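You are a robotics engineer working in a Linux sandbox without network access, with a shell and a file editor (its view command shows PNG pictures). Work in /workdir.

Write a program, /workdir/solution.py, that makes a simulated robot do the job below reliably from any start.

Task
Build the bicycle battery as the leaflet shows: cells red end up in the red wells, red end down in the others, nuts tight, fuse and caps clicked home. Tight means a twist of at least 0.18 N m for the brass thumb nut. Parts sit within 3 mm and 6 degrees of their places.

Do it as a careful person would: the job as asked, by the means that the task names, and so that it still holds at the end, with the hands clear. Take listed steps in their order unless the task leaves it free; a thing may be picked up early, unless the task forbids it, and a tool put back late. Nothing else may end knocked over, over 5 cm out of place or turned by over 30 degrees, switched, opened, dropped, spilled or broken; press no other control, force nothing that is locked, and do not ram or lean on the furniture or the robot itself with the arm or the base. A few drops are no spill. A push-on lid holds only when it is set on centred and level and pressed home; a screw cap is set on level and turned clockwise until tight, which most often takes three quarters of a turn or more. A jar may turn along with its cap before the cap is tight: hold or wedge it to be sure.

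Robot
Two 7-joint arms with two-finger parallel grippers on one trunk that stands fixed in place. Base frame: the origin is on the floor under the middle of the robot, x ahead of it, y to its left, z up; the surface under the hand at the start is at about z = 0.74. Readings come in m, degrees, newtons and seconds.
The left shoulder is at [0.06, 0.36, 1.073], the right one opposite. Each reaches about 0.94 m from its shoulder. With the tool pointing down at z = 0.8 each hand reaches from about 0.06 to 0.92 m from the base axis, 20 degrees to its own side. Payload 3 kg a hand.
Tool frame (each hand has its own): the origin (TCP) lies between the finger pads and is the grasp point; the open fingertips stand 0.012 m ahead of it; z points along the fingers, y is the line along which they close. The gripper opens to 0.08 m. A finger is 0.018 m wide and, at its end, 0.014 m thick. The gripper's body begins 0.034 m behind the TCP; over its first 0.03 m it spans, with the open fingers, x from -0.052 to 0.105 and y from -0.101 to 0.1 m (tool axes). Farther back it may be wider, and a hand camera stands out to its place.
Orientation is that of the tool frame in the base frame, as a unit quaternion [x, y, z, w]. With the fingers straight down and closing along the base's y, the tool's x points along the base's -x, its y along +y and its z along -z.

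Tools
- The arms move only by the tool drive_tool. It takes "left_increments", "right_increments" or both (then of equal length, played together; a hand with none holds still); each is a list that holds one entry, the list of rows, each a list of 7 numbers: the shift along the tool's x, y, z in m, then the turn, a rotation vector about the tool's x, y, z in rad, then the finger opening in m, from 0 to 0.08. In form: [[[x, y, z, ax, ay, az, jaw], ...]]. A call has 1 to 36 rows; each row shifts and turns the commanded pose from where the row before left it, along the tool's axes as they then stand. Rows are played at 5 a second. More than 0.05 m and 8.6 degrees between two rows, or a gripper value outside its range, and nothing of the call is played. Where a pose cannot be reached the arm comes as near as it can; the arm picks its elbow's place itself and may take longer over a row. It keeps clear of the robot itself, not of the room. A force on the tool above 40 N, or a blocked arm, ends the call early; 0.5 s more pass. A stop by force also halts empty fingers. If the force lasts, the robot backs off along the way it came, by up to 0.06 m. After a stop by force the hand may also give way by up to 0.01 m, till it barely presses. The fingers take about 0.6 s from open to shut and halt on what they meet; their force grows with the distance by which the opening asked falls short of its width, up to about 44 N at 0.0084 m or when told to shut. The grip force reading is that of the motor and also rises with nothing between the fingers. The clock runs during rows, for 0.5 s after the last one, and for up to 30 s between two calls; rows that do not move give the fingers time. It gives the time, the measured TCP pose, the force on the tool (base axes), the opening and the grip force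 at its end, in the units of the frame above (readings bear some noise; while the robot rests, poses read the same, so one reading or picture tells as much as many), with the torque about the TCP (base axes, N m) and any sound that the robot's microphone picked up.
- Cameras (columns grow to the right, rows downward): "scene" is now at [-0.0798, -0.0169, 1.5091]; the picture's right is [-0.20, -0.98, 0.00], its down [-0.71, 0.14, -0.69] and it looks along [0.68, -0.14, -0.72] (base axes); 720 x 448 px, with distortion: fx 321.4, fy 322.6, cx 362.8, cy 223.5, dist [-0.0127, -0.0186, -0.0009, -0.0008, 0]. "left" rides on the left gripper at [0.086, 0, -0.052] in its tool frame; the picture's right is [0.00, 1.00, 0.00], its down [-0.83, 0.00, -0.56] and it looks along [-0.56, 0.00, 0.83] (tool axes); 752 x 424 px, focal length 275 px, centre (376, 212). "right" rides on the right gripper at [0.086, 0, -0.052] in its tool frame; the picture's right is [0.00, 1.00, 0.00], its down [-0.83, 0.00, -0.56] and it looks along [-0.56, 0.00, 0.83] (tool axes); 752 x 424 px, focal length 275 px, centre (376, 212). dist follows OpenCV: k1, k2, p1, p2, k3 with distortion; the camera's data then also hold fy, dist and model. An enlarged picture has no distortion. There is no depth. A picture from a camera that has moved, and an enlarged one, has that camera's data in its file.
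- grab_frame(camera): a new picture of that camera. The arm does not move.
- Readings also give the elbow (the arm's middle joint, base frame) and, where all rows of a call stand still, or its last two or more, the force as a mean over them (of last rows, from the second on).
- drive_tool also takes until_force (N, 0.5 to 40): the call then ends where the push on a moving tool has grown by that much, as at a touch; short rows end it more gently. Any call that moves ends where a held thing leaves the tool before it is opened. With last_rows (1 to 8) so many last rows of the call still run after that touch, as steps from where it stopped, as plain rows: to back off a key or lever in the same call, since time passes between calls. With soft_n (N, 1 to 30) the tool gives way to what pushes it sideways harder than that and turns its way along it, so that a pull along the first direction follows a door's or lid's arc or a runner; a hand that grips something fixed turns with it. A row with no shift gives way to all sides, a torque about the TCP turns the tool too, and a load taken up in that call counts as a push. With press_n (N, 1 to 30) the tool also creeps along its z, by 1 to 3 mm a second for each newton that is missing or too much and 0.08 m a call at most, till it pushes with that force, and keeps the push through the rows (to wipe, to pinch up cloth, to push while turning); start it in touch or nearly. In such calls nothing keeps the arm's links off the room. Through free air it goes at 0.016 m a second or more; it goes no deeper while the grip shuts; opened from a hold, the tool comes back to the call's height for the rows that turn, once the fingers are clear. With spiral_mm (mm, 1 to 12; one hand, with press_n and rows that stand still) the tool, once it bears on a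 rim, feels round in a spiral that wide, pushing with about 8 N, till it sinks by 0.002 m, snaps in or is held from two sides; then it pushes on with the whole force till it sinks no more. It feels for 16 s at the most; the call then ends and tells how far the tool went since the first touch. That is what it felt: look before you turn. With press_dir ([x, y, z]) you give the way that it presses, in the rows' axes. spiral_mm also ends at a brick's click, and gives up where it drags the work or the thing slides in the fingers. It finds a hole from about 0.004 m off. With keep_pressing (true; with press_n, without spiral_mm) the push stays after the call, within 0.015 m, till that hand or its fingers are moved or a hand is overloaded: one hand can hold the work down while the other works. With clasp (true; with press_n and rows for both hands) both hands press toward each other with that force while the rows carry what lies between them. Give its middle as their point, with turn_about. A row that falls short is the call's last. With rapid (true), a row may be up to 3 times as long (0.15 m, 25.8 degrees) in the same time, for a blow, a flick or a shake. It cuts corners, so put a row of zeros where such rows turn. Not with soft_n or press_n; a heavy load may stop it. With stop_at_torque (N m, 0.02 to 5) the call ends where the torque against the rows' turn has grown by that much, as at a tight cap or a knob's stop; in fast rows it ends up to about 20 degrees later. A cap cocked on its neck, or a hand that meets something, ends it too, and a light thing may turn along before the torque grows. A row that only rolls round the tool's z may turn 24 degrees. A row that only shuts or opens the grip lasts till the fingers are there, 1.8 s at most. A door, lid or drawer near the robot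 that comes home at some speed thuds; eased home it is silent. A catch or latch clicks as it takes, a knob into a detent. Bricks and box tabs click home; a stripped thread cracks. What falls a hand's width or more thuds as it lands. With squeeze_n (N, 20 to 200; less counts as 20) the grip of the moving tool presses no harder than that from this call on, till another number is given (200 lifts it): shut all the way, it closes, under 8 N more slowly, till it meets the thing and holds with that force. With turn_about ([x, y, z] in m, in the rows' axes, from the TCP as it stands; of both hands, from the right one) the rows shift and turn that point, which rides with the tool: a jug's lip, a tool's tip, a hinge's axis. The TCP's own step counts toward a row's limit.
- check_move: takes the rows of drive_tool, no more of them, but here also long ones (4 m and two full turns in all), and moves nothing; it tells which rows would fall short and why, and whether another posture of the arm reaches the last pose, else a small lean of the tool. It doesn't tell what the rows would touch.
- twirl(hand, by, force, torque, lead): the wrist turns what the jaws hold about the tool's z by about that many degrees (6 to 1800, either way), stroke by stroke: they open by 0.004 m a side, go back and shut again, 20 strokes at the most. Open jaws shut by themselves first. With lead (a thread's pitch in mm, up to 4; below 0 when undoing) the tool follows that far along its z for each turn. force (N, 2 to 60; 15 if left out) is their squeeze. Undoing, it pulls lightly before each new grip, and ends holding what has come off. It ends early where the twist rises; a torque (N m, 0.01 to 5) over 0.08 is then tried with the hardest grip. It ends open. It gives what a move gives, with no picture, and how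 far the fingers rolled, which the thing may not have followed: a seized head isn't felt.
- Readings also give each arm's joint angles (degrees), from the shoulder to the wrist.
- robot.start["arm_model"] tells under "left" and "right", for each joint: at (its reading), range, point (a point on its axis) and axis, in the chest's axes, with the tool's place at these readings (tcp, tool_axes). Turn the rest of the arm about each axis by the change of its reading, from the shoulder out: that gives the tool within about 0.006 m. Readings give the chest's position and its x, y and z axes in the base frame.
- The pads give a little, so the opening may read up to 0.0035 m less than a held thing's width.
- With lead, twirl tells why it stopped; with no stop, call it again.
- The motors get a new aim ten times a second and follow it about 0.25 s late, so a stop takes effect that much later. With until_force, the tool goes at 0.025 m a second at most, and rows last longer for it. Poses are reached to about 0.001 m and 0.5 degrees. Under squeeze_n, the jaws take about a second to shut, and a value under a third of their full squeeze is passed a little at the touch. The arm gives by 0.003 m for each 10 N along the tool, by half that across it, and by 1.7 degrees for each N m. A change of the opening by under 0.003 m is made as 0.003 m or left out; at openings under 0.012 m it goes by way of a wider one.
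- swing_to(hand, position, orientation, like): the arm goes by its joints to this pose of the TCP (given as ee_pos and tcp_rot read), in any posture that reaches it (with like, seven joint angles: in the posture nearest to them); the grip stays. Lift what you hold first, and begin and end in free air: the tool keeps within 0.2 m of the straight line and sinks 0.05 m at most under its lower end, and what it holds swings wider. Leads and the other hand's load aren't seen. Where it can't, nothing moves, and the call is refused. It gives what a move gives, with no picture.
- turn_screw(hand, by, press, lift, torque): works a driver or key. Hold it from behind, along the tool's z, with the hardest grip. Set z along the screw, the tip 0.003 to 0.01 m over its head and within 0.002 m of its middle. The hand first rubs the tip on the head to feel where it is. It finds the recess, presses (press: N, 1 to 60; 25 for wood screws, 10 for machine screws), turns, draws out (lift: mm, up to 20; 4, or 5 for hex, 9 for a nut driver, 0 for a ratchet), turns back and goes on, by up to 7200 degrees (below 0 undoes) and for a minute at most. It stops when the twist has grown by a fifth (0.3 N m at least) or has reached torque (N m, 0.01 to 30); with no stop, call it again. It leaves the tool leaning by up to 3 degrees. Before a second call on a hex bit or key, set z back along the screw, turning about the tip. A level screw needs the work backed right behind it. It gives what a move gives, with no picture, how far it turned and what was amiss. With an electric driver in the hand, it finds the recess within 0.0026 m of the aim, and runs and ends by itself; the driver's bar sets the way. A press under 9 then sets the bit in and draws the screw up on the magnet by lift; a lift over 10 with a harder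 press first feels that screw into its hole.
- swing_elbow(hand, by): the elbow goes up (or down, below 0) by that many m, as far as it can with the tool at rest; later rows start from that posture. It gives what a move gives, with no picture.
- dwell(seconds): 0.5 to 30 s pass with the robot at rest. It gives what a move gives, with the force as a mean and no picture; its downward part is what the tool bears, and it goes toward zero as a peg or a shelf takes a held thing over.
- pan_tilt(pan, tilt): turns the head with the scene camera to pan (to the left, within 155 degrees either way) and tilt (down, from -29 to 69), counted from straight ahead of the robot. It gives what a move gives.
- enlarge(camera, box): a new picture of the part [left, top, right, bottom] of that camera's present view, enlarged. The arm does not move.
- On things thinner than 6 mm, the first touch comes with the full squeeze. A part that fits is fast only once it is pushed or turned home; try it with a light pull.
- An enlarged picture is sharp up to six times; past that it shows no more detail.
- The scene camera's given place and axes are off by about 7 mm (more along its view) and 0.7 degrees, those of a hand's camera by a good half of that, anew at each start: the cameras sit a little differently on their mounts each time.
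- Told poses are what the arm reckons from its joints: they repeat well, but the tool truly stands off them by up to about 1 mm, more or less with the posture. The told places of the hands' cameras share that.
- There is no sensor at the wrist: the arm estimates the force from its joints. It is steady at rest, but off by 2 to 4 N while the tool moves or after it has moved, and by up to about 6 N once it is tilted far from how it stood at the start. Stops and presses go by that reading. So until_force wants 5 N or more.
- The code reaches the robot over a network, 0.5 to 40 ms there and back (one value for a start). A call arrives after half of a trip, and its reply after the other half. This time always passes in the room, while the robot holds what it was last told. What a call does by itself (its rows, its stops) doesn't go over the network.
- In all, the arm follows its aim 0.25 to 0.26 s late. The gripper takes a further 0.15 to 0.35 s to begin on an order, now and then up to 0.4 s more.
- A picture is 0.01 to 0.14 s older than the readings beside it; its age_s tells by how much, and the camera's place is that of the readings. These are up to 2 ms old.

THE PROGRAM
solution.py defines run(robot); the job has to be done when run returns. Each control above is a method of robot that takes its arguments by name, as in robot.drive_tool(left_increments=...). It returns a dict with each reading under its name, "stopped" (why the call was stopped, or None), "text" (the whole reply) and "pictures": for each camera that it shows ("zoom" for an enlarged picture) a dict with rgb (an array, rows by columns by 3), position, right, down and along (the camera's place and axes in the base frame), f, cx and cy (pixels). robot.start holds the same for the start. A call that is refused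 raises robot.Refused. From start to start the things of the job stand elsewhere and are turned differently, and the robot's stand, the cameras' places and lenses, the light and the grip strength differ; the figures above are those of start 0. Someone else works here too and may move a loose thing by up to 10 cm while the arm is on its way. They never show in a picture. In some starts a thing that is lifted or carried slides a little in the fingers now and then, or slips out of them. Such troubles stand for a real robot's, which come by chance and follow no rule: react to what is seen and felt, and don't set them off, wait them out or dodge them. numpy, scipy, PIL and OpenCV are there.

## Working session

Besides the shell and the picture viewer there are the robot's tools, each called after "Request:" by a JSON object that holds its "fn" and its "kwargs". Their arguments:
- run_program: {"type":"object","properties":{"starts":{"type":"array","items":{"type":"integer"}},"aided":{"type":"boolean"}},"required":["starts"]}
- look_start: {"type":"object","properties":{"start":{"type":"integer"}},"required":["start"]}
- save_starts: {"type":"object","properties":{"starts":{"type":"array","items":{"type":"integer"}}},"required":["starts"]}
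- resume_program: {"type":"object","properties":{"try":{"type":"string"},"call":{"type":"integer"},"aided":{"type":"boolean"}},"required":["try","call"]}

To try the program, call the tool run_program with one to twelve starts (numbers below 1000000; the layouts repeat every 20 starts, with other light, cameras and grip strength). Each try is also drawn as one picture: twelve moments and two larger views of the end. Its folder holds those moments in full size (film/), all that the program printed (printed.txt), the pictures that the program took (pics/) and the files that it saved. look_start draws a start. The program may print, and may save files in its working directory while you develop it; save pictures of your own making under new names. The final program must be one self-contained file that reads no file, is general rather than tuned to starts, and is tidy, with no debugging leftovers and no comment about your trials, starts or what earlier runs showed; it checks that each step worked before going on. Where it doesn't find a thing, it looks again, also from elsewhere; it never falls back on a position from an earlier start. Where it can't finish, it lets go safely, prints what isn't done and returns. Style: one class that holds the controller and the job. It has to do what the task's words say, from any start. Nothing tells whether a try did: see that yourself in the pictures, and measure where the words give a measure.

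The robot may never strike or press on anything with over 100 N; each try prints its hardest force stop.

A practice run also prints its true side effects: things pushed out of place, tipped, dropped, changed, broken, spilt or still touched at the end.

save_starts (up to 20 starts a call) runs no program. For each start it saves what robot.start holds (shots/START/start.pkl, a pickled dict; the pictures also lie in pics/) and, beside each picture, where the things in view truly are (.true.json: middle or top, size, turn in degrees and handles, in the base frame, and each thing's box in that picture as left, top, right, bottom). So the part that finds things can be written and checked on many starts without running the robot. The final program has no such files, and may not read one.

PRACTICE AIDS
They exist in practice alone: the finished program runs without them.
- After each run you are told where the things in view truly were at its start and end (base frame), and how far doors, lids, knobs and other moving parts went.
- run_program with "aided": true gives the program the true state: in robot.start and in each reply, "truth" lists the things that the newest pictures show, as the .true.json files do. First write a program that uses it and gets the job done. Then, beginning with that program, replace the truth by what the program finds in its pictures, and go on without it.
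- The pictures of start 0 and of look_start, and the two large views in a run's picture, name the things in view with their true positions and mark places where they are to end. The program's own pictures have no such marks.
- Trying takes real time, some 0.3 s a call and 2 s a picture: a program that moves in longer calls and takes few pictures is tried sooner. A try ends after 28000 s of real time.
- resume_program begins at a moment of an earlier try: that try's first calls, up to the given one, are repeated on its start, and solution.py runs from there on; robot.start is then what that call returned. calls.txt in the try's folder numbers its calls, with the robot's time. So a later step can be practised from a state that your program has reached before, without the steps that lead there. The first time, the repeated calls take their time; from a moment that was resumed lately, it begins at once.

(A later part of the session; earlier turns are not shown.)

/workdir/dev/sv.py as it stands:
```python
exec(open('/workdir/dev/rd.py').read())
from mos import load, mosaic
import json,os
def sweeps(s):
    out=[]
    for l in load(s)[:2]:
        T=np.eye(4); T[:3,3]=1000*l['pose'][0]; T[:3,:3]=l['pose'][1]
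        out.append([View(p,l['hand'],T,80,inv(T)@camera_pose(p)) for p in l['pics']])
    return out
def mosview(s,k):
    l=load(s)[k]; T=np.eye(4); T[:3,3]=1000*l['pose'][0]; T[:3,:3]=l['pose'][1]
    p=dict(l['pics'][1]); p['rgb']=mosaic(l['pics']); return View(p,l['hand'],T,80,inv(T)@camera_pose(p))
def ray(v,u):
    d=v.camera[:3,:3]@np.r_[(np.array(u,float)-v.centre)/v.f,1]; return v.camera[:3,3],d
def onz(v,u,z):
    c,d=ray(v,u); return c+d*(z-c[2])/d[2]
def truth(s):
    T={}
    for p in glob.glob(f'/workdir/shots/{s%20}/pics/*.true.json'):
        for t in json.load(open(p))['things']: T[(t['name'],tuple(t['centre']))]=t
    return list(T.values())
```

Request:
{"fn": "run_program", "kwargs": {"starts": [61,62]}}

```text
start 61: the program ran to its end; ended at 772 s after 512 calls; force stops 0; side effects: none; picture: runs/021_start61/film.png
truly, at the start (base frame, m): battery base middle [0.604, -0.139, 0.801], turned 137.0 degrees; lithium cell middle [0.5, 0.152, 0.78], turned -87.0 degrees; lithium cell middle [0.494, 0.29, 0.78], turned -87.0 degrees; lithium cell middle [0.548, 0.2, 0.78], turned -87.0 degrees; lithium cell middle [0.496, 0.244, 0.78], turned -87.0 degrees; lithium cell middle [0.55, 0.154, 0.78], turned -87.0 degrees; lithium cell middle [0.544, 0.292, 0.78], turned -87.0 degrees; lithium cell middle [0.498, 0.198, 0.78], turned -87.0 degrees; lithium cell middle [0.552, 0.109, 0.78], turned -87.0 degrees; lithium cell middle [0.546, 0.246, 0.78], turned -87.0 degrees; lithium cell middle [0.502, 0.106, 0.78], turned -87.0 degrees; cell holder middle [0.434, -0.351, 0.763], turned 87.0 degrees; contact board middle [0.52, -0.362, 0.765], turned -87.0 degrees; battery cover middle [0.762, -0.435, 0.797], turned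 8.0 degrees; spacer tube middle [0.688, 0.078, 0.758], turned -155.0 degrees; spacer tube middle [0.371, -0.1, 0.758], turned 148.0 degrees
truly, at the end (base frame, m): battery base middle [0.604, -0.139, 0.801], turned 137.0 degrees; lithium cell middle [0.577, -0.13, 0.783], turned -85.0 degrees; lithium cell middle [0.633, -0.182, 0.783], turned -115.0 degrees; lithium cell middle [0.559, -0.113, 0.783], turned -71.0 degrees; lithium cell middle [0.614, -0.165, 0.783], turned -71.0 degrees; lithium cell middle [0.595, -0.147, 0.783], turned -100.0 degrees; cell holder middle [0.604, -0.138, 0.812], turned -43.0 degrees; contact board middle [0.604, -0.139, 0.826], turned -43.0 degrees; battery cover middle [0.762, -0.435, 0.797], turned 8.0 degrees; spacer tube middle [0.658, -0.189, 0.788], turned -138.0 degrees; spacer tube middle [0.55, -0.088, 0.788], turned 134.0 degrees; blade fuse middle [0.602, -0.136, 0.841], turned -43.0 degrees; brass thumb nut middle [0.384, -0.017, 0.746], turned -98.0 degrees; brass thumb nut middle [0.448, 0.044, 0.746], turned -53.0 degrees; socket cap middle [0.476, -0.125, 0.747], turned -18.0 degrees; socket cap middle [0.356, -0.303, 0.747], turned 129.0 degrees
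5s missing {} base (array([ 605.42, -139.24]), 137.3)
      lea78(826,-69) cov68(765,-436) cap99(475,-126) nut93(385,-18) cap92(355,-304) nut90(448,43) fus53(423,-291)
      fit#171 take v181 s=0.81 n=78 d=[-3.2   9.48  1.21] r=[-0.4  -1.11 -3.52]
      play c439 lower left ok=True {'until_force': 10} z=794.6 err=[-0.73 -0.11 -0.87] rot=[ 0.   -0.01 -0.13] F=[1.0, -0.6, 1.2] T=[-0.09, -0.03, 0.08] jaw=16.9/0N None
      fit#172 take v182 s=0.75 n=222 d=[0.36 0.28 0.6 ] r=[1.06 0.82 0.52]
      play c441 lower left ok=True {'until_force': 7} z=770.3 err=[ 1.07 -0.68  0.14] rot=[-0.17 -0.14  0.39] F=[-0.1, -0.8, 0.6] T=[0.03, -0.05, 0.09] jaw=16.9/0N None
[678s c441] GRASP fuse left at [ 420.16 -281.47  762.96] tilt 0 slant 1 grip [ 0.  0. 20.] q [ 47.  59.  19.  76. -22.  48. -16.]
      play c442 grasp left ok=True {'squeeze_n': 40} z=770.3 err=[0. 0. 0.] rot=[ 0.  0. -0.] F=[0.0, -0.9, 0.5] T=[0.03, -0.03, 0.1] jaw=0.0/28N None
fuse: the jaws didn't take it
[693s c457] identify 5s missing {} base (array([ 604.14, -139.93]), 137.0)
      lea70(825,-68) cov65(763,-437) cap98(476,-126) cap95(355,-305) nut93(384,-18) nut90(449,43) fus71(532,-351)
      fit#173 take v193 s=0.28 n=86 d=[0.76 0.06 0.13] r=[ 0.32  0.09 -1.12]
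fuse: it is not where it was seen
[712s c473] identify 5s missing {} base (array([ 604.07, -139.96]), 137.0)
      lea76(826,-59) cov65(765,-436) cap98(475,-126) cap95(355,-304) nut94(384,-18) nut90(449,43) fus54(424,-291)
      fit#174 take v204 s=0.28 n=90 d=[-3.27  1.33  0.09] r=[-0.65  0.09 -4.19]
fuse: it is not where it was seen
[731s c489] identify 5s missing {} base (array([ 603.51, -140.5 ]), 137.1)
      lea78(825,-69) cov66(764,-435) cap99(475,-127) nut91(384,-18) cap89(355,-305) nut88(448,42) fus64(536,-423)
      fit#175 take v215 s=0.81 n=78 d=[-0.55 16.99  1.2 ] r=[-0.67 -0.94 -2.02]
      play c493 lower right ok=True {'until_force': 10} z=794.2 err=[ 0.11 -0.07 -1.16] rot=[ 0.31 -0.17  0.12] F=[0.9, 1.1, 0.7] T=[-0.03, 0.06, 0.18] jaw=16.9/0N None
      fit#176 take v216 s=0.58 n=215 d=[ 0.62 -0.6  -4.1 ] r=[0.43 0.67 0.13]
fuse: no hand can take it
[761s c509] identify 5s missing {} base (array([ 605.22, -138.72]), 137.3)
      lea78(826,-69) cov61(764,-435) cap99(475,-126) cap94(355,-304) nut93(384,-18) nut90(448,43) fus69(532,-343)
      fit#177 take v227 s=0.29 n=84 d=[0.2  0.02 0.14] r=[ 0.05  0.06 -1.31]
fuse: it is not where it was seen
Not done: 1 x fuse, 1 x cover, 2 x nut, 2 x cap
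[772s c512] END real 792s cpu 99s

start 62: the program ran to its end; ended at 1003 s after 615 calls; force stops 0; side effects: none; picture: runs/021_start62/film.png
truly, at the start (base frame, m): battery base middle [0.551, -0.151, 0.801], turned -72.0 degrees; lithium cell middle [0.509, 0.07, 0.78], turned -98.0 degrees; lithium cell middle [0.528, 0.207, 0.78], turned -98.0 degrees; lithium cell middle [0.565, 0.109, 0.78], turned -98.0 degrees; lithium cell middle [0.521, 0.161, 0.78], turned -98.0 degrees; lithium cell middle [0.558, 0.063, 0.78], turned -98.0 degrees; lithium cell middle [0.577, 0.2, 0.78], turned -98.0 degrees; lithium cell middle [0.515, 0.116, 0.78], turned -98.0 degrees; lithium cell middle [0.552, 0.018, 0.78], turned -98.0 degrees; lithium cell middle [0.571, 0.155, 0.78], turned -98.0 degrees; lithium cell middle [0.503, 0.025, 0.78], turned -98.0 degrees; cell holder middle [0.398, -0.489, 0.758], turned -55.0 degrees; contact board middle [0.531, -0.439, 0.765], turned -95.0 degrees; battery cover middle [0.647, -0.39, 0.797], turned -102.0 degrees; spacer tube middle [0.679, 0.217, 0.758], turned -134.0 degrees; spacer tube middle [0.429, -0.036, 0.758], turned 83.0 degrees
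truly, at the end (base frame, m): battery base middle [0.544, -0.149, 0.801], turned -78.0 degrees; cell holder middle [0.543, -0.148, 0.812], turned 102.0 degrees; contact board middle [0.544, -0.148, 0.826], turned -78.0 degrees; battery cover middle [0.544, -0.148, 0.805], turned -78.0 degrees; spacer tube middle [0.528, -0.076, 0.788], turned 173.0 degrees; blade fuse middle [0.544, -0.148, 0.837], turned 103.0 degrees; brass thumb nut middle [0.559, -0.221, 0.861], turned -67.0 degrees; brass thumb nut middle [0.528, -0.076, 0.861], turned -177.0 degrees; socket cap middle [0.539, -0.128, 0.862], turned 131.0 degrees; socket cap middle [0.548, -0.169, 0.862], turned -148.0 degrees
 60.9, 41.1] -> [63.4, 26.4, 1.5, 100.4, -1.0, 53.3, 20.7]
      fit#271 measure_load v196 s=0.97 n=102 d=[0.01 0.05 0.01] r=[ 0.02 -0.02  0.  ]
      fit#272 locate_battery v197 s=0.66 n=280 d=[ 0.19 -0.18 -0.11] r=[-0.03  0.01  0.08]
      fit#273 locate_battery v197 s=0.76 n=182 d=[-0.01  0.06 -0.05] r=[-0.02  0.    0.04]
      play c597 lower left ok=True {'until_force': 10} z=879.8 err=[ 0.23 -0.41  0.18] rot=[ 0.12 -0.04 -0.05] F=[-0.6, 1.3, 1.7] T=[-0.12, 0.0, -0.01] jaw=18.6/27N None
      fit#274 locate_battery v198 s=0.64 n=247 d=[ 0.36 -0.59 -0.1 ] r=[-0.02  0.01 -0.05]
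      fit#275 locate_battery v198 s=0.74 n=149 d=[ 0.01  0.05 -0.09] r=[-0.01 -0.    0.01]
      play c599 insert left ok=True {'until_force': 24} z=868.7 err=[ 0.53 -0.43  9.08] rot=[-0.16 -0.24  0.35] F=[-3.5, 5.1, 18.3] T=[0.0, 0.07, 0.01] jaw=18.6/27N None
      fit#276 measure_load v199 s=0.92 n=102 d=[-0.14 -0.3   0.62] r=[-0.13  0.04 -0.  ]
      fit#277 height_over_seat v200 s=0.96 n=128 d=[0.54 0.11 2.  ] r=[-0.07  0.02 -0.  ]
      fit#278 height_over_seat v200 s=0.96 n=128 d=[ 0.55  0.14 -1.47] r=[-0.07  0.02 -0.  ]
      fit#279 locate_battery v201 s=0.61 n=311 d=[ 0.74  0.22 -0.16] r=[ 0.02  0.02 -0.04]
      fit#280 locate_battery v201 s=0.66 n=190 d=[-0.05  0.08 -0.14] r=[ 0.02  0.01 -0.02]
      play c607 press left ok=False {'until_force': 18} z=883.3 err=[-0.49 -0.37 16.3 ] rot=[-0.16  0.2   0.33] F=[-0.1, 1.1, 2.8] T=[-0.24, 0.25, 0.09] jaw=0.0/12N stopped in row 14 (left hand): the force on the tool changed by as much as was asked; the 
      fit#281 height_over_seat v202 s=0.95 n=128 d=[-0.52  0.22  1.89] r=[ 0.02  0.06 -0.  ]
      fit#282 height_over_seat v202 s=0.95 n=128 d=[-0.54  0.24 -1.58] r=[0.02 0.07 0.  ]
      fit#283 locate_battery v203 s=0.66 n=310 d=[-0.04 -0.19 -0.29] r=[0.03 0.   0.02]
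      fit#284 locate_battery v203 s=0.71 n=191 d=[-0.04  0.05 -0.16] r=[ 0.02 -0.   -0.02]
      >> ['heard: snap']
      play c612 press left ok=False {'until_force': 28} z=881.9 err=[ 0.54 -0.26 14.9 ] rot=[-0.16  0.2  -0.22] F=[-2.6, 1.6, 3.6] T=[-0.04, -0.12, 0.03] jaw=0.0/18N stopped in row 17 (left hand): the force on the tool changed by as much as was asked; the 
      fit#285 height_over_seat v204 s=0.95 n=128 d=[-0.61  0.41  0.58] r=[ 0.02 -0.   -0.  ]
      fit#286 height_over_seat v204 s=0.95 n=128 d=[-0.63  0.43 -2.89] r=[ 0.02  0.   -0.  ]
[999s c614] DONE cap 20 base [ 544.49 -148.28] -77.5
The battery is built.
[1003s c615] END real 1536s cpu 66s
```

```bash
cd /workdir; dev/br 021 | cut -c1-700
```

```text
== /workdir/runs/021_start61/printed.txt
[10s c16] identify 11s missing {} base (array([ 604.12, -137.47]), 137.0)
     SWING C0:87(2.1) C1:87(0.0) C2:88(0.0) C3:89(0.0) C4:86(0.0) C5:87(0.0) C6:85(0.0) C7:86(1.4) C8:86(0.0) C9:85(0.0) C10:87(0.0) C11:86(0.0) C12:82(0.0) C13:90(0.0)
[56s c39] identify 8s missing {} base (array([ 605.07, -138.91]), 137.3)
[56s c39] calibrated {'left': array([ 90.68,  -1.6 , -56.08,  -0.51,   0.12,  -0.28]), 'right': array([ 86.97,   1.83, -53.15,  -0.14,  -0.48,   0.08])}
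[97s c60] DONE red cell 1  T14:86(1.3) T15:78(0.2) <l sl0> G16:67(0.2) <in 1.3> M17:84(0.1) L18:90(1.1) L19:91(0.1) L20:77(0.1) L21:78(0.0) H22:94(z0.4) H23:64(z1.0)
[128s c81] DONE red cell 2  T24:80(0.8) T25:80(1.0) <l sl0> G26:65(0.2) <in 3.0> M27:94(0.1) L28:86(0.2) L29:85(0.1) L30:87(0.4) L31:86(0.1) H32:96(z0.2) H33:52(z1.3)
[159s c102] DONE red cell 3  T34:83(1.0) T35:84(0.1) <l sl0> G36:67(0.3) <in 12.7> M37:80(0.1) L38:88(0.1) L39:87(0.0) L40:89(0.4) L41:88(0.0) H42:93(z1.0) H43:63(z1.3)
[190s c123] DONE red cell 4  T44:85(0.9) T45:78(1.1) <l sl0> G46:70(0.3) <in 14.1> M47:83(0.1) L48:92(0.6) L49:94(0.1) L50:82(0.3) L51:81(0.1) H52:97(z1.2) H53:56(z2.1)
[216s c140] DONE red cell 5  T54:81(1.2) T55:82(1.3) <l sl0> G56:62(0.7) <in 13.9> M57:79(0.2) M58:90(1.3) L59:83(0.5) L60:83(0.1) L61:83(0.5) L62:87(0.1) H63:96(z0.6) H64:54(z0.4)
[247s c161] DONE blue cell 6  T65:88(1.1) T66:85(0.3) <l sl0> G67:78(0.3) <in 12.5> M68:94(0.1) L69:86(0.4) L70:84(0.0) L71:80(0.5) L72:83(0.1) H73:99(z-0.1) H74:50(z-1.6)
[277s c182] DONE blue cell 7  T75:87(1.4) T76:84(0.2) <l sl0> G77:74(0.1) <in 14.1> M78:94(0.1) L79:84(0.4) L80:80(0.1) L81:79(0.6) L82:87(0.1) H83:99(z0.5) H84:53(z-4.0)
[306s c200] DONE blue cell 8  T85:88(1.7) T86:82(1.1) <l sl0> G87:74(0.6) <in 13.9> M88:79(0.2) M89:95(1.9) L90:83(0.5) L91:79(0.1) L92:76(0.3) L93:83(0.3) H94:98(z-0.6) H95:53(z-2.9)
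[337s c221] DONE blue cell 9  T96:86(0.9) T97:86(0.4) <l sl0> G98:75(0.4) <in 13.8> M99:82(0.1) L100:86(0.4) L101:85(0.1) L102:81(0.3) L103:85(0.0) H104:98(z0.2) H105:59(z-3.5)
[366s c240] DONE blue cell 10  T106:87(2.0) T107:86(0.3) <l sl0> G108:76(0.2) <in 14.2> M109:97(0.1) L110:81(0.6) L111:88(0.2) L112:76(0.7) L113:74(0.1) H114:93(z0.4) H115:48(z-5.7)
[396s c261] DONE spacer 11  T116:100(1.3) T117:99(0.8) <l sl0> G118:98(0.4) <in 21.8> M119:99(0.0) L120:83(0.7) L121:88(0.1) L122:83(0.4) L123:91(0.1) H124:99(z1.4) H125:69(z-0.8)
[428s c279] DONE spacer 12  T126:100(1.9) T127:83(1.7) <r sl0> G128:98(0.6) <in 22.0> M129:93(0.1) L130:79(1.1) L131:93(0.2) L132:80(0.2) L133:88(0.2) H134:96(z0.7) H135:12(z2.4)
[458s c297] DONE holder 13  T136:80(2.3) T137:85(0.3) <r sl0> G138:93(0.4) <in 0.0> M139:91(0.0) L140:75(0.4) L141:84(0.2) STOP[insert z=820.1] H142:88(z0.3) H143:26(z0.3)
[489s c318] DONE board 14  T144:100(1.4) T145:99(0.2) <r sl0> G146:91(0.4) <in 0.0> M147:84(0.0) L148:83(0.6) L149:78(0.2) STOP[insert z=839.1] H150:100(z-0.5) H151:29(z-0.7)
[502s c332] identify 5s missing {} base (array([ 605.3 , -138.52]), 137.4)
     T152:83(1.6) T153:83(0.5) <l sl0> G154:92(0.2)
[528s c341] SET DOWN fuse
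     SWING T155:94(1.1) T156:85(0.9) <l sl45> G157:98(0.7) <in 4.5> M158:93(0.1) L159:86(0.5) L160:98(0.1) L161:71(0.6) L162:81(0.1) STOP[insert z=850.0] M163:97(0.0) H164:35(z-1.4) H165:88(z0.6) H166:33(z-0.2) H167:32(z0.5)
fuse: it is not on its seat
[597s c386] identify 4s missing {} base (array([ 604.97, -138.84]), 137.3)
     T168:48(1.6)
fuse: no hand can take it
[618s c402] identify 5s missing {} base (array([ 606.82, -139.33]), 137.4)
     T169:28(0.5)
fuse: it is not where it was seen
[636s c418] identify 5s missing {} base (array([ 605.6 , -138.67]), 137.3)
     T170:29(1.0)
fuse: it is not where it was seen
[656s c434] identify 5s missing {} base (array([ 605.42, -139.24]), 137.3)
     T171:81(9.5) T172:75(0.6) <l sl1>
fuse: the jaws didn't take it
[693s c457] identify 5s missing {} base (array([ 604.14, -139.93]), 137.0)
     T173:28(0.8)
fuse: it is not where it was seen
[712s c473] identify 5s missing {} base (array([ 604.07, -139.96]), 137.0)
     T174:28(3.3)
fuse: it is not where it was seen
[731s c489] identify 5s missing {} base (array([ 603.51, -140.5 ]), 137.1)
     T175:81(17.0) T176:58(4.1)
fuse: no hand can take it
[761s c509] identify 5s missing {} base (array([ 605.22, -138.72]), 137.3)
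     T177:29(0.2)
fuse: it is not where it was seen
Not done: 1 x fuse, 1 x cover, 2 x nut, 2 x cap
[772s c512] END real 792s cpu 99s
== /workdir/runs/021_start62/printed.txt
[10s c16] identify 10s missing {} base (array([ 552.37, -145.91]), -72.6)
     SWING C0:92(3.8) C1:92(0.0) C2:88(0.0) C3:97(0.0) C4:93(0.0) C5:93(0.0) C6:92(0.0) C7:92(0.7) C8:92(0.0) C9:88(0.0) C10:91(0.0) C11:90(0.0) C12:95(0.0) C13:94(0.0)
[57s c39] identify 8s missing {} base (array([ 551.18, -149.67]), -72.1)
[57s c39] calibrated {'left': array([ 88.03,   1.8 , -54.09,   0.15,  -0.26,  -0.38]), 'right': array([ 92.94,   1.4 , -59.19,  -0.36,  -0.12,  -0.4 ])}
[98s c60] DONE red cell 1  T14:85(1.2) T15:84(0.1) <l sl0> G16:73(0.3) <in 1.4> M17:59(0.1) M18:82(1.8) L19:93(0.7) L20:93(0.1) L21:86(0.4) L22:86(0.0) H23:93(z0.9) H24:56(z-0.3)
[129s c81] DONE red cell 2  T25:83(1.7) T26:80(0.1) <l sl0> G27:62(0.8) <in 2.6> M28:91(0.2) L29:94(0.2) L30:94(0.0) L31:90(0.3) L32:89(0.0) H33:93(z0.5) H34:53(z0.5)
[158s c101] DONE red cell 3  T35:84(1.7) T36:82(0.3) <l sl0> G37:71(0.3) <in 13.0> M38:92(0.1) L39:92(0.2) L40:92(0.0) L41:84(0.3) L42:85(0.0) H43:89(z1.8) H44:57(z0.9)
[189s c122] DONE red cell 4  T45:86(1.9) T46:81(0.2) <l sl1> G47:64(0.2) <in 14.0> M48:91(0.1) L49:93(0.2) L50:94(0.1) L51:82(0.3) L52:83(0.2) H53:95(z0.6) H54:51(z0.8)
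[217s c141] DONE red cell 5  T55:86(1.2) T56:83(0.4) <l sl0> G57:67(0.5) <in 14.3> M58:67(0.2) M59:80(1.4) L60:90(0.3) L61:89(0.1) L62:89(0.4) L63:89(0.1) H64:97(z1.0) H65:61(z1.1)
[248s c161] DONE blue cell 6  T66:86(1.1) T67:85(0.4) <l sl0> G68:83(0.4) <in 12.4> M69:90(0.1) L70:92(0.4) L71:92(0.1) L72:86(0.2) L73:93(0.1) H74:99(z-0.4) H75:50(z-1.7)
[276s c180] DONE blue cell 7  T76:85(1.8) T77:86(0.7) <l sl0> G78:76(0.6) <in 14.5> M79:90(0.2) L80:89(0.4) L81:92(0.1) L82:79(0.3) L83:83(0.1) H84:99(z-0.0) H85:57(z-3.1)
[302s c198] DONE blue cell 8  T86:86(1.2) T87:85(0.1) <l sl0> G88:77(0.3) <in 13.7> M89:53(0.2) M90:64(1.8) M91:53(2.7) M92:68(2.2) M93:37(1.6) M94:50(8.4) M95:95(1.9) L96:91(0.9) L97:90(0.1) L98:80(0.5) L99:81(0.1) H100:100(z0.2) H101:58(z-1.6)
[333s c219] DONE blue cell 9  T102:87(1.1) T103:87(0.1) <l sl0> G104:78(0.1) <in 14.3> M105:93(0.2) L106:91(0.5) L107:93(0.1) L108:83(0.4) L109:90(0.1) H110:99(z0.2) H111:56(z1.0)
[364s c240] DONE blue cell 10  T112:88(1.7) T113:86(0.5) <l sl0> G114:79(0.2) <in 13.3> M115:92(0.1) L116:92(0.7) L117:89(0.1) L118:89(0.6) L119:81(0.2) H120:93(z-0.0) H121:39(z-0.8)
[394s c261] DONE spacer 11  T122:97(1.1) T123:96(0.9) <l sl0> G124:94(0.2) <in 22.1> M125:98(0.0) L126:89(0.3) L127:79(0.2) L128:91(0.3) L129:77(0.2) H130:94(z0.3) H131:11(z2.1)
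[426s c282] DONE spacer 12  T132:98(0.9) T133:98(0.9) <l sl0> G134:97(0.2) <in 22.2> M135:97(0.1) L136:89(0.5) L137:88(0.0) L138:87(0.2) L139:83(0.1) H140:90(z0.6) H141:24(z1.6)
[462s c301] DONE holder 13  T142:87(1.0) T143:91(0.6) <r sl10> G144:94(0.3) <in 0.0> M145:97(0.1) L146:87(1.2) L147:90(0.1) STOP[insert z=820.6] H148:95(z0.3) H149:26(z1.3)
[494s c322] DONE board 14  T150:97(1.2) T151:98(0.2) <r sl0> G152:97(0.3) <in 0.0> M153:97(0.0) L154:65(0.3) L155:100(1.4) STOP[insert z=840.8] H156:96(z0.2) H157:16(z1.3)
[507s c336] identify 5s missing {} base (array([ 550.2 , -149.36]), -72.1)
     T158:96(1.8) T159:95(0.2) <l sl20> G160:77(0.8)
[534s c346] SET DOWN fuse
[596s c377] DONE fuse 15  STOP[set_down z=756.6] T161:94(0.8) T162:95(0.7) <l sl45> G163:99(0.3) <in 3.1> M164:95(0.1) L165:93(2.0) L166:99(0.1) L167:81(0.6) L168:76(0.4) STOP[insert z=850.8] M169:92(0.0) H170:35(z-1.2) H171:94(z0.7) H172:39(z1.1) H173:25(z0.4) L174:86(0.3) L175:91(0.2) ['heard: snap'] STOP[press z=859.7] H176:78(z0.6) H177:78(z-2.6)
[635s c399] DONE cover 16  T178:94(0.8) T179:96(0.1) <r sl1> G180:92(0.5) <in 0.0> M181:90(0.0) L182:92(1.3) L183:81(0.4) STOP[insert z=849.0] H184:95(z0.3) H185:22(z1.2)
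[769s c477] DONE nut 17  T186:80(0.5) T187:78(1.0) <r sl0> G188:88(0.6) <in 0.0> M189:85(0.1) L190:88(0.7) L191:84(0.1) L192:89(0.3) L193:89(0.2) STOP[insert z=876.5] twist 0.01 [0.06 0.03 0.01] yaw -72.1 L194:84(0.2) L195:83(0.2) H196:27(z1.1) H197:81(z-0.4) twist 0.01 [0.02 0.09 0.01] yaw -72.3 L198:83(0.2) L199:80(0.5) H200:33(z0.8) H201:76(z0.3) twist 0.05 [0.03 0.04 0.05] yaw -72.4 L202:85(0.9) L203:83(0.4) H204:32(z-0.3) H205:79(z-0.1) twist -0.02 [ 0.06  0.01 -0.02] yaw -72.7 L206:81(0.4) L207:76(0.3) H208:44(z-1.6) H209:83(z-0.3) twist 0.01 [ 0.01 -0.04  0.01] yaw -72.8 L210:81(0.2) L211:73(0.2) H212:77(z2.8) H213:78(z0.4) twist 0.07 [0.   0.03 0.07] yaw -72.9 L214:79(0.5) L215:78(0.
[914s c562] DONE nut 18  T220:72(0.9) T221:77(0.8) <r sl0> G222:86(0.7) <in 0.0> SWING M223:86(0.1) L224:77(0.8) L225:96(0.5) L226:80(0.4) L227:100(0.4) STOP[insert z=876.6] twist -0.03 [ 0.09 -0.02 -0.03] yaw -73.6 L228:74(0.8) L229:75(0.7) H230:27(z1.4) H231:73(z-0.5) twist 0.02 [ 0.11 -0.01  0.02] yaw -73.0 L232:78(0.2) L233:79(0.5) H234:32(z0.4) H235:77(z-0.1) twist 0.03 [0.12 0.03 0.03] yaw -73.0 L236:77(0.3) L237:84(0.5) H238:37(z-0.0) H239:73(z0.1) twist 0.02 [0.01 0.07 0.02] yaw -72.9 L240:54(0.7) L241:49(0.3) H242:29(z0.5) H243:77(z0.8) twist 0.02 [-0.05  0.    0.02] yaw -73.6 L244:67(3.5) L245:74(0.4) H246:70(z2.9) H247:73(z0.0) twist -0.10 [ 0.04  0.02 -0.1 ] yaw -77.2 L248:77(0.2
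[942s c579] DONE cap 19  T258:89(0.9) T259:94(0.8) <r sl0> G260:95(0.3) <in 0.0> M261:92(0.0) L262:78(0.8) L263:84(0.1) L264:84(0.3) L265:88(0.1) ['heard: snap'] H266:98(z0.7) H267:98(z-2.7)
[999s c614] DONE cap 20  SWING T268:93(2.0) T269:90(0.5) <l sl0> G270:97(0.3) <in 0.0> SWING M271:97(0.1) L272:66(0.2) L273:76(0.1) L274:64(0.6) L275:74(0.1) M276:92(0.6) H277:96(z2.0) H278:96(z-1.5) L279:61(0.7) L280:66(0.1) STOP[press z=883.3] H281:95(z1.9) H282:95(z-1.6) L283:66(0.3) L284:71(0.2) ['heard: snap'] STOP[press z=881.9] H285:95(z0.6) H286:95(z-2.9)
The battery is built.
[1003s c615] END real 1536s cpu 66s
```

View /workdir/runs/021_start61/film.png

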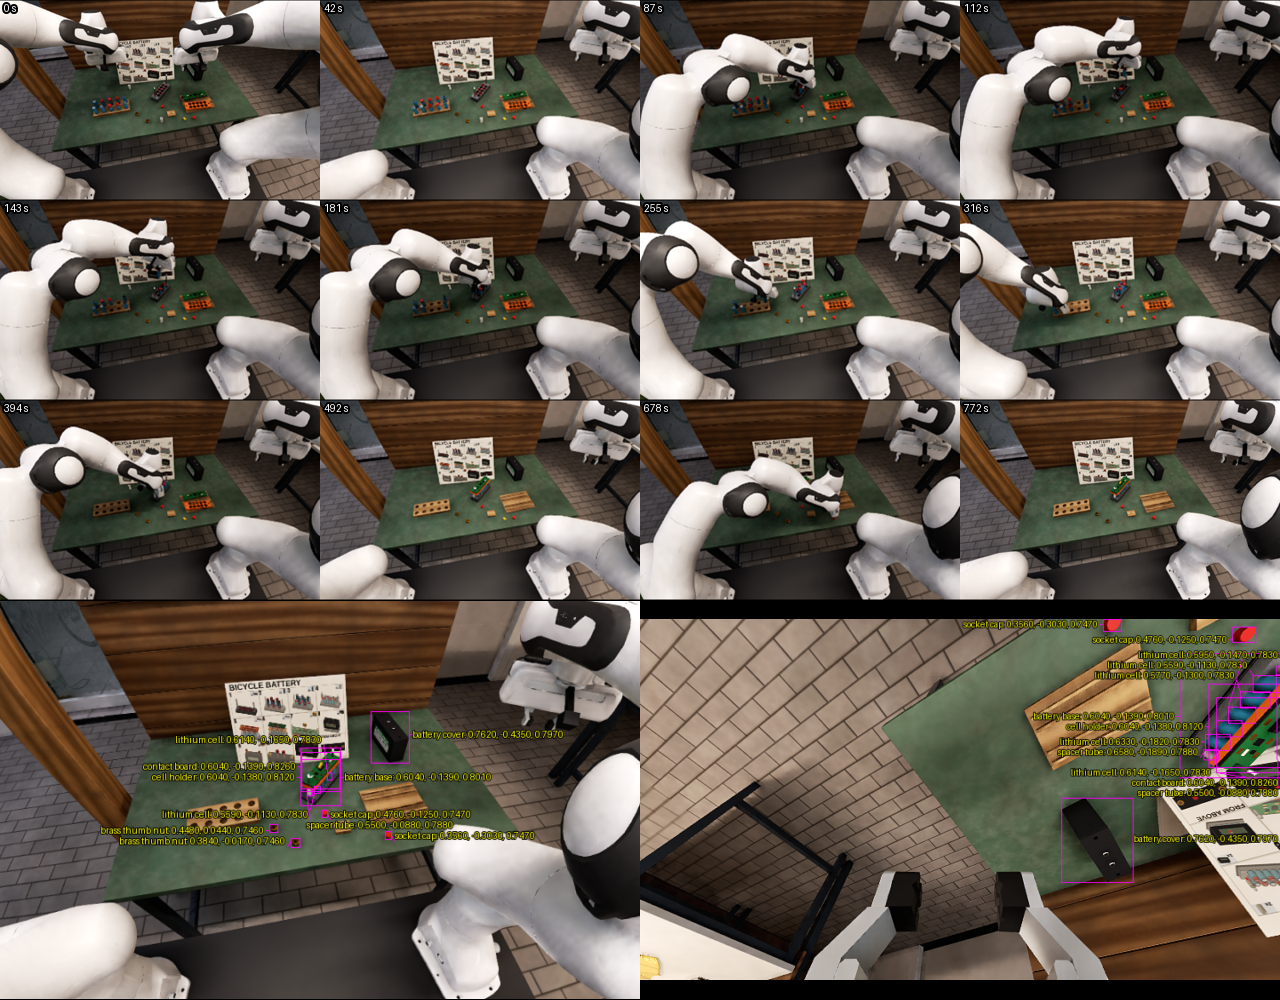

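```bash
cd /workdir; sed -n '/c332. identify/,/c386. identify/p' runs/021_start61/printed.txt | cut -c1-250; python3 dev/lg.py 021_start61 158 160 162 163 165 166
```

```text
[502s c332] identify 5s missing {} base (array([ 605.3 , -138.52]), 137.4)
      lea77(825,-69) cov66(765,-435) fus97(361,-244) cap94(354,-303) cap94(475,-126) nut93(385,-18) nut90(449,44)
      fit#152 take v126 s=0.83 n=144 d=[1.6  0.3  0.44] r=[-0.    0.28 -0.  ]
      play c336 lower left ok=True {'until_force': 10} z=778.8 err=[ 0.57 -0.17  0.8 ] rot=[-0.1   0.06  0.16] F=[0.9, -1.1, 1.2] T=[0.07, 0.06, 0.15] jaw=32.8/0N None
      fit#153 take v127 s=0.83 n=337 d=[ 0.09 -0.17 -0.49] r=[-0.02 -0.03 -0.  ]
      play c338 lower left ok=True {'until_force': 7} z=753.0 err=[-0.13 -0.51 -0.  ] rot=[ 0.22 -0.3   0.03] F=[1.4, -1.7, 1.5] T=[0.09, 0.1, 0.02] jaw=32.8/0N None
[524s c338] GRASP fuse left at [ 362.63 -244.39  742.55] tilt 90 slant 0 grip [ 0.   0.  12.8] q [ 39.  54.  28.  93. -35.  42.  18.]
      play c339 grasp left ok=True {'squeeze_n': 40} z=753.1 err=[0.  0.  0.1] rot=[-0.  0. -0.] F=[1.5, -1.7, 1.8] T=[0.09, 0.1, 0.01] jaw=17.6/36N None
      fit#154 grasp v128 s=0.92 n=128 d=[ 0.16  0.06 -0.06] r=[-0.22 -0.6  -0.03]
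[528s c341] SET DOWN fuse
      play c343 lower left ok=True {'until_force': 10} z=763.9 err=[ 0.01 -1.21 -1.36] rot=[0.14 0.13 0.06] F=[0.4, -0.6, 1.0] T=[-0.01, 0.0, 0.08] jaw=17.6/36N None
      play c344 set_down left ok=True {'until_force': 6} z=753.3 err=[ 1.01 -0.31  1.04] rot=[0.14 0.13 0.06] F=[1.2, -1.3, 0.7] T=[0.08, 0.02, 0.02] jaw=17.6/36N None
[548s c348]    swing left [1.1, -16.3, 37.0, 153.5, 15.6, 40.1, -20.6] -> [36.0, -13.3, 0.6, 153.9, 0.3, 38.9, -9.3]
      fit#155 take v129 s=0.94 n=142 d=[ 1.08 -0.19  0.74] r=[ 0.01  0.58 -0.  ]
      play c351 lower left ok=True {'until_force': 10} z=780.5 err=[0.25 0.11 0.65] rot=[ 0.22 -0.08  0.1 ] F=[-0.9, 0.1, -0.8] T=[-0.03, -0.06, 0.04] jaw=29.9/0N None
      fit#156 take v130 s=0.85 n=346 d=[ 0.19  0.29 -0.92] r=[ 0.01  0.09 -0.  ]
      play c353 lower left ok=True {'until_force': 7} z=755.7 err=[-0.32  0.74  0.85] rot=[-0.26  0.17 -0.03] F=[-0.4, 0.1, -0.5] T=[-0.01, 0.02, 0.04] jaw=29.9/0N None
[558s c353] GRASP fuse left at [387.16 120.   742.42] tilt 90 slant 45 grip [ 0.    0.   17.89] q [ 36.  37.   2. 118.  -7.  70.  -2.]
      play c354 grasp left ok=True {'squeeze_n': 40} z=755.7 err=[0. 0. 0.] rot=[-0.  0. -0.] F=[-0.4, 0.0, -0.2] T=[0.0, -0.01, 0.04] jaw=17.6/36N None
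      fit#157 grasp v131 s=0.98 n=149 d=[ 0.34  0.72 -0.01] r=[ 0.05 -0.78  0.01]
[562s c356] INSERT fuse [0. 0.] cost 2.6 lift 4.5 slant 45 held [-11.23   0.69   7.53]
      fit#158 measure_load v132 s=0.93 n=149 d=[ 0.07 -0.12 -0.15] r=[0.01 0.11 0.05]
      fit#159 locate_battery v133 s=0.86 n=459 d=[-0.52  0.52  0.15] r=[ 0.   -0.05 -0.06]
      fit#160 locate_battery v133 s=0.98 n=267 d=[-0.02 -0.14  0.02] r=[ 0.01 -0.02  0.11]
      play c360 lower left ok=True {'until_force': 10} z=854.9 err=[-1.08 -0.21 -0.68] rot=[-0.    0.27 -0.07] F=[-0.3, -0.8, 0.9] T=[-0.1, -0.03, 0.0] jaw=17.6/36N None
      fit#161 locate_battery v134 s=0.71 n=807 d=[-0.19 -0.55 -0.14] r=[ 0.03 -0.08 -0.17]
      fit#162 locate_battery v134 s=0.81 n=256 d=[0.14 0.01 0.03] r=[ 0.02 -0.03  0.21]
      play c366 insert left ok=False {'until_force': 18} z=850.0 err=[ 0.74 -0.6  14.02] rot=[0.26 0.26 0.37] F=[-0.1, -1.3, 1.3] T=[-0.04, 0.07, -0.05] jaw=17.6/36N stopped in row 9 (left hand): the force on the tool changed by as much as was asked;
      fit#163 measure_load v135 s=0.97 n=105 d=[-0.01 -0.04 -0.04] r=[0.01 0.04 0.02]
      play c368 has_entered left ok=True {'until_force': 7} z=856.4 err=[-1.   0.2 -0.6] rot=[ 0.  0. -0.] F=[0.1, -1.0, -1.7] T=[-0.06, 0.12, -0.27] jaw=17.6/36N None
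      fit#164 height_over_seat v136 s=0.35 n=282 d=[-0.29 -0.06 -1.37] r=[0.08 0.05 0.2 ]
      fit#165 height_over_seat v136 s=0.88 n=342 d=[-0.43  0.41  0.58] r=[-0.14  0.   -0.15]
      play c370 has_entered left ok=True {'until_force': 12} z=849.9 err=[ 0.1 -0.1 -0.1] rot=[ 0.04 -0.1  -0.02] F=[0.0, -1.2, -0.2] T=[-0.11, 0.14, 0.07] jaw=17.6/36N None
      fit#166 height_over_seat v137 s=0.33 n=75 d=[-0.82  0.59 -0.17] r=[0.05 0.01 0.05]
      fit#167 height_over_seat v137 s=0.32 n=91 d=[-0.01 -0.02  0.52] r=[-0.02 -0.08  0.01]
fuse: it is not on its seat
[597s c386] identify 4s missing {} base (array([ 604.97, -138.84]), 137.3)
```

View /workdir/v/a.png

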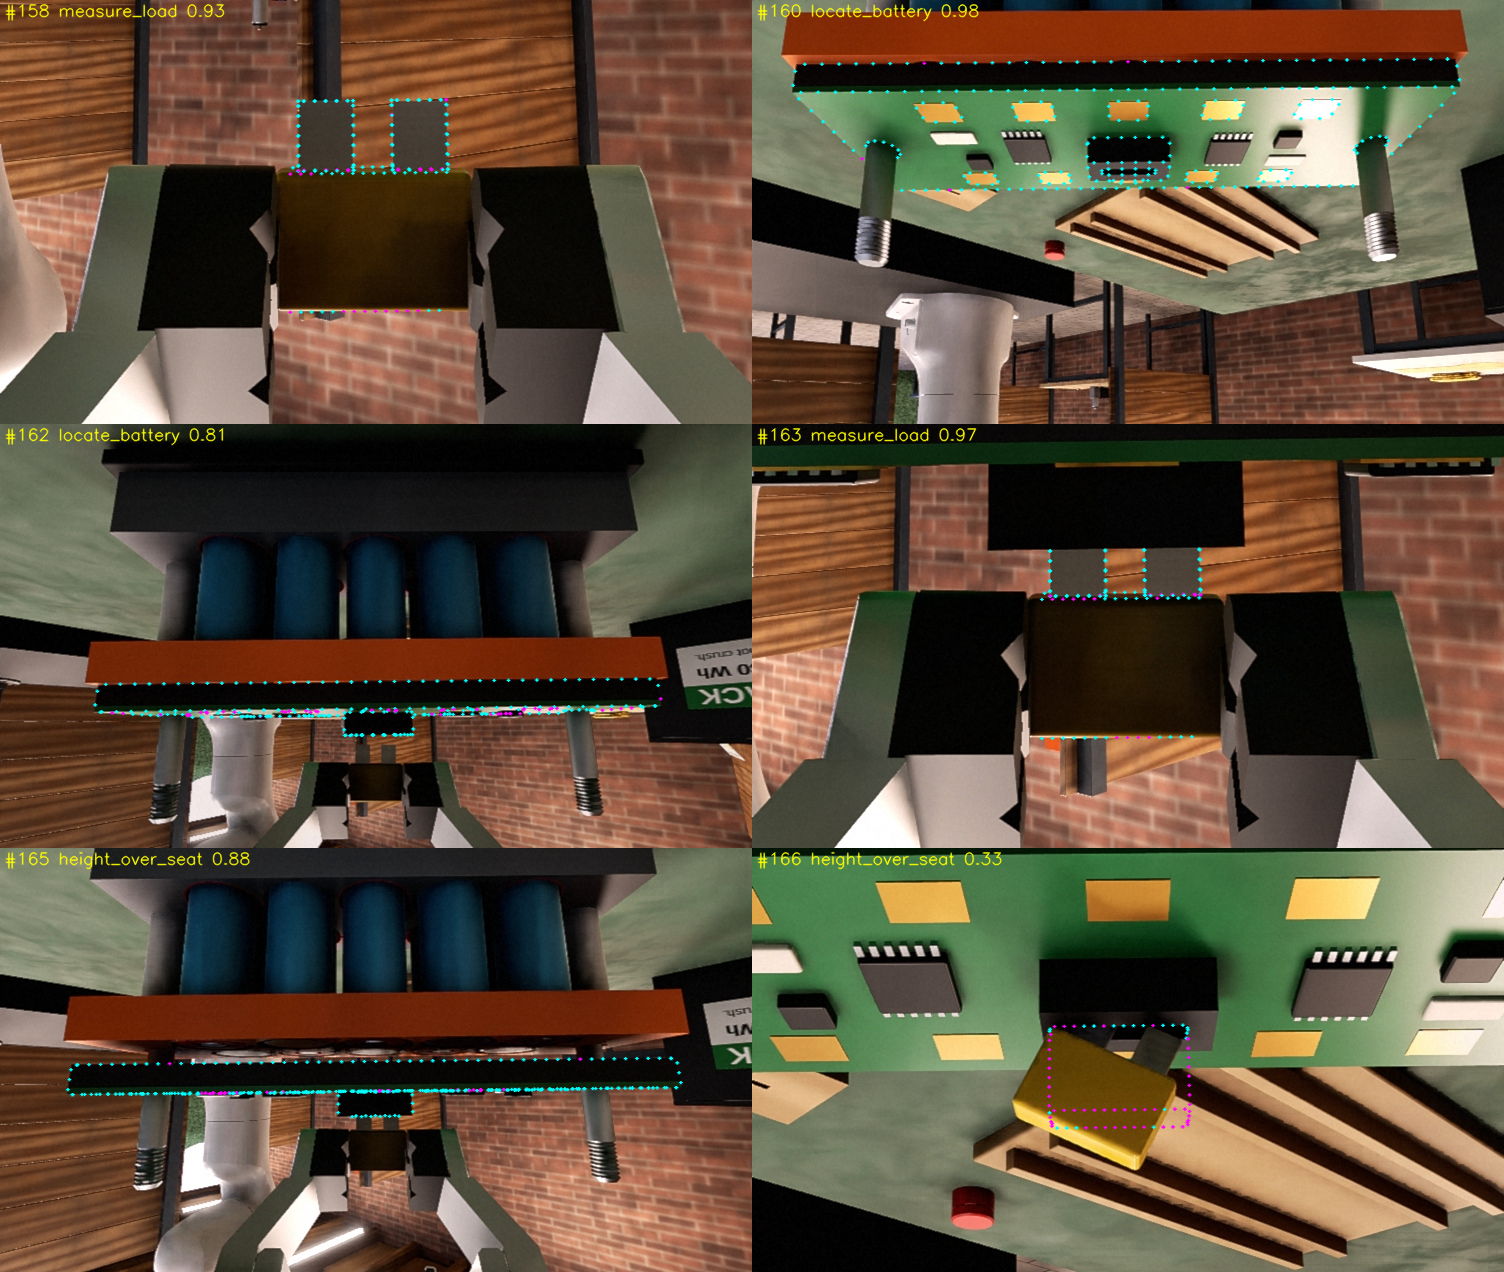

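```bash
cd /workdir; python3 dev/lg.py 021_start61 168 169 171 172 175 176
```

```text
(no output)
```

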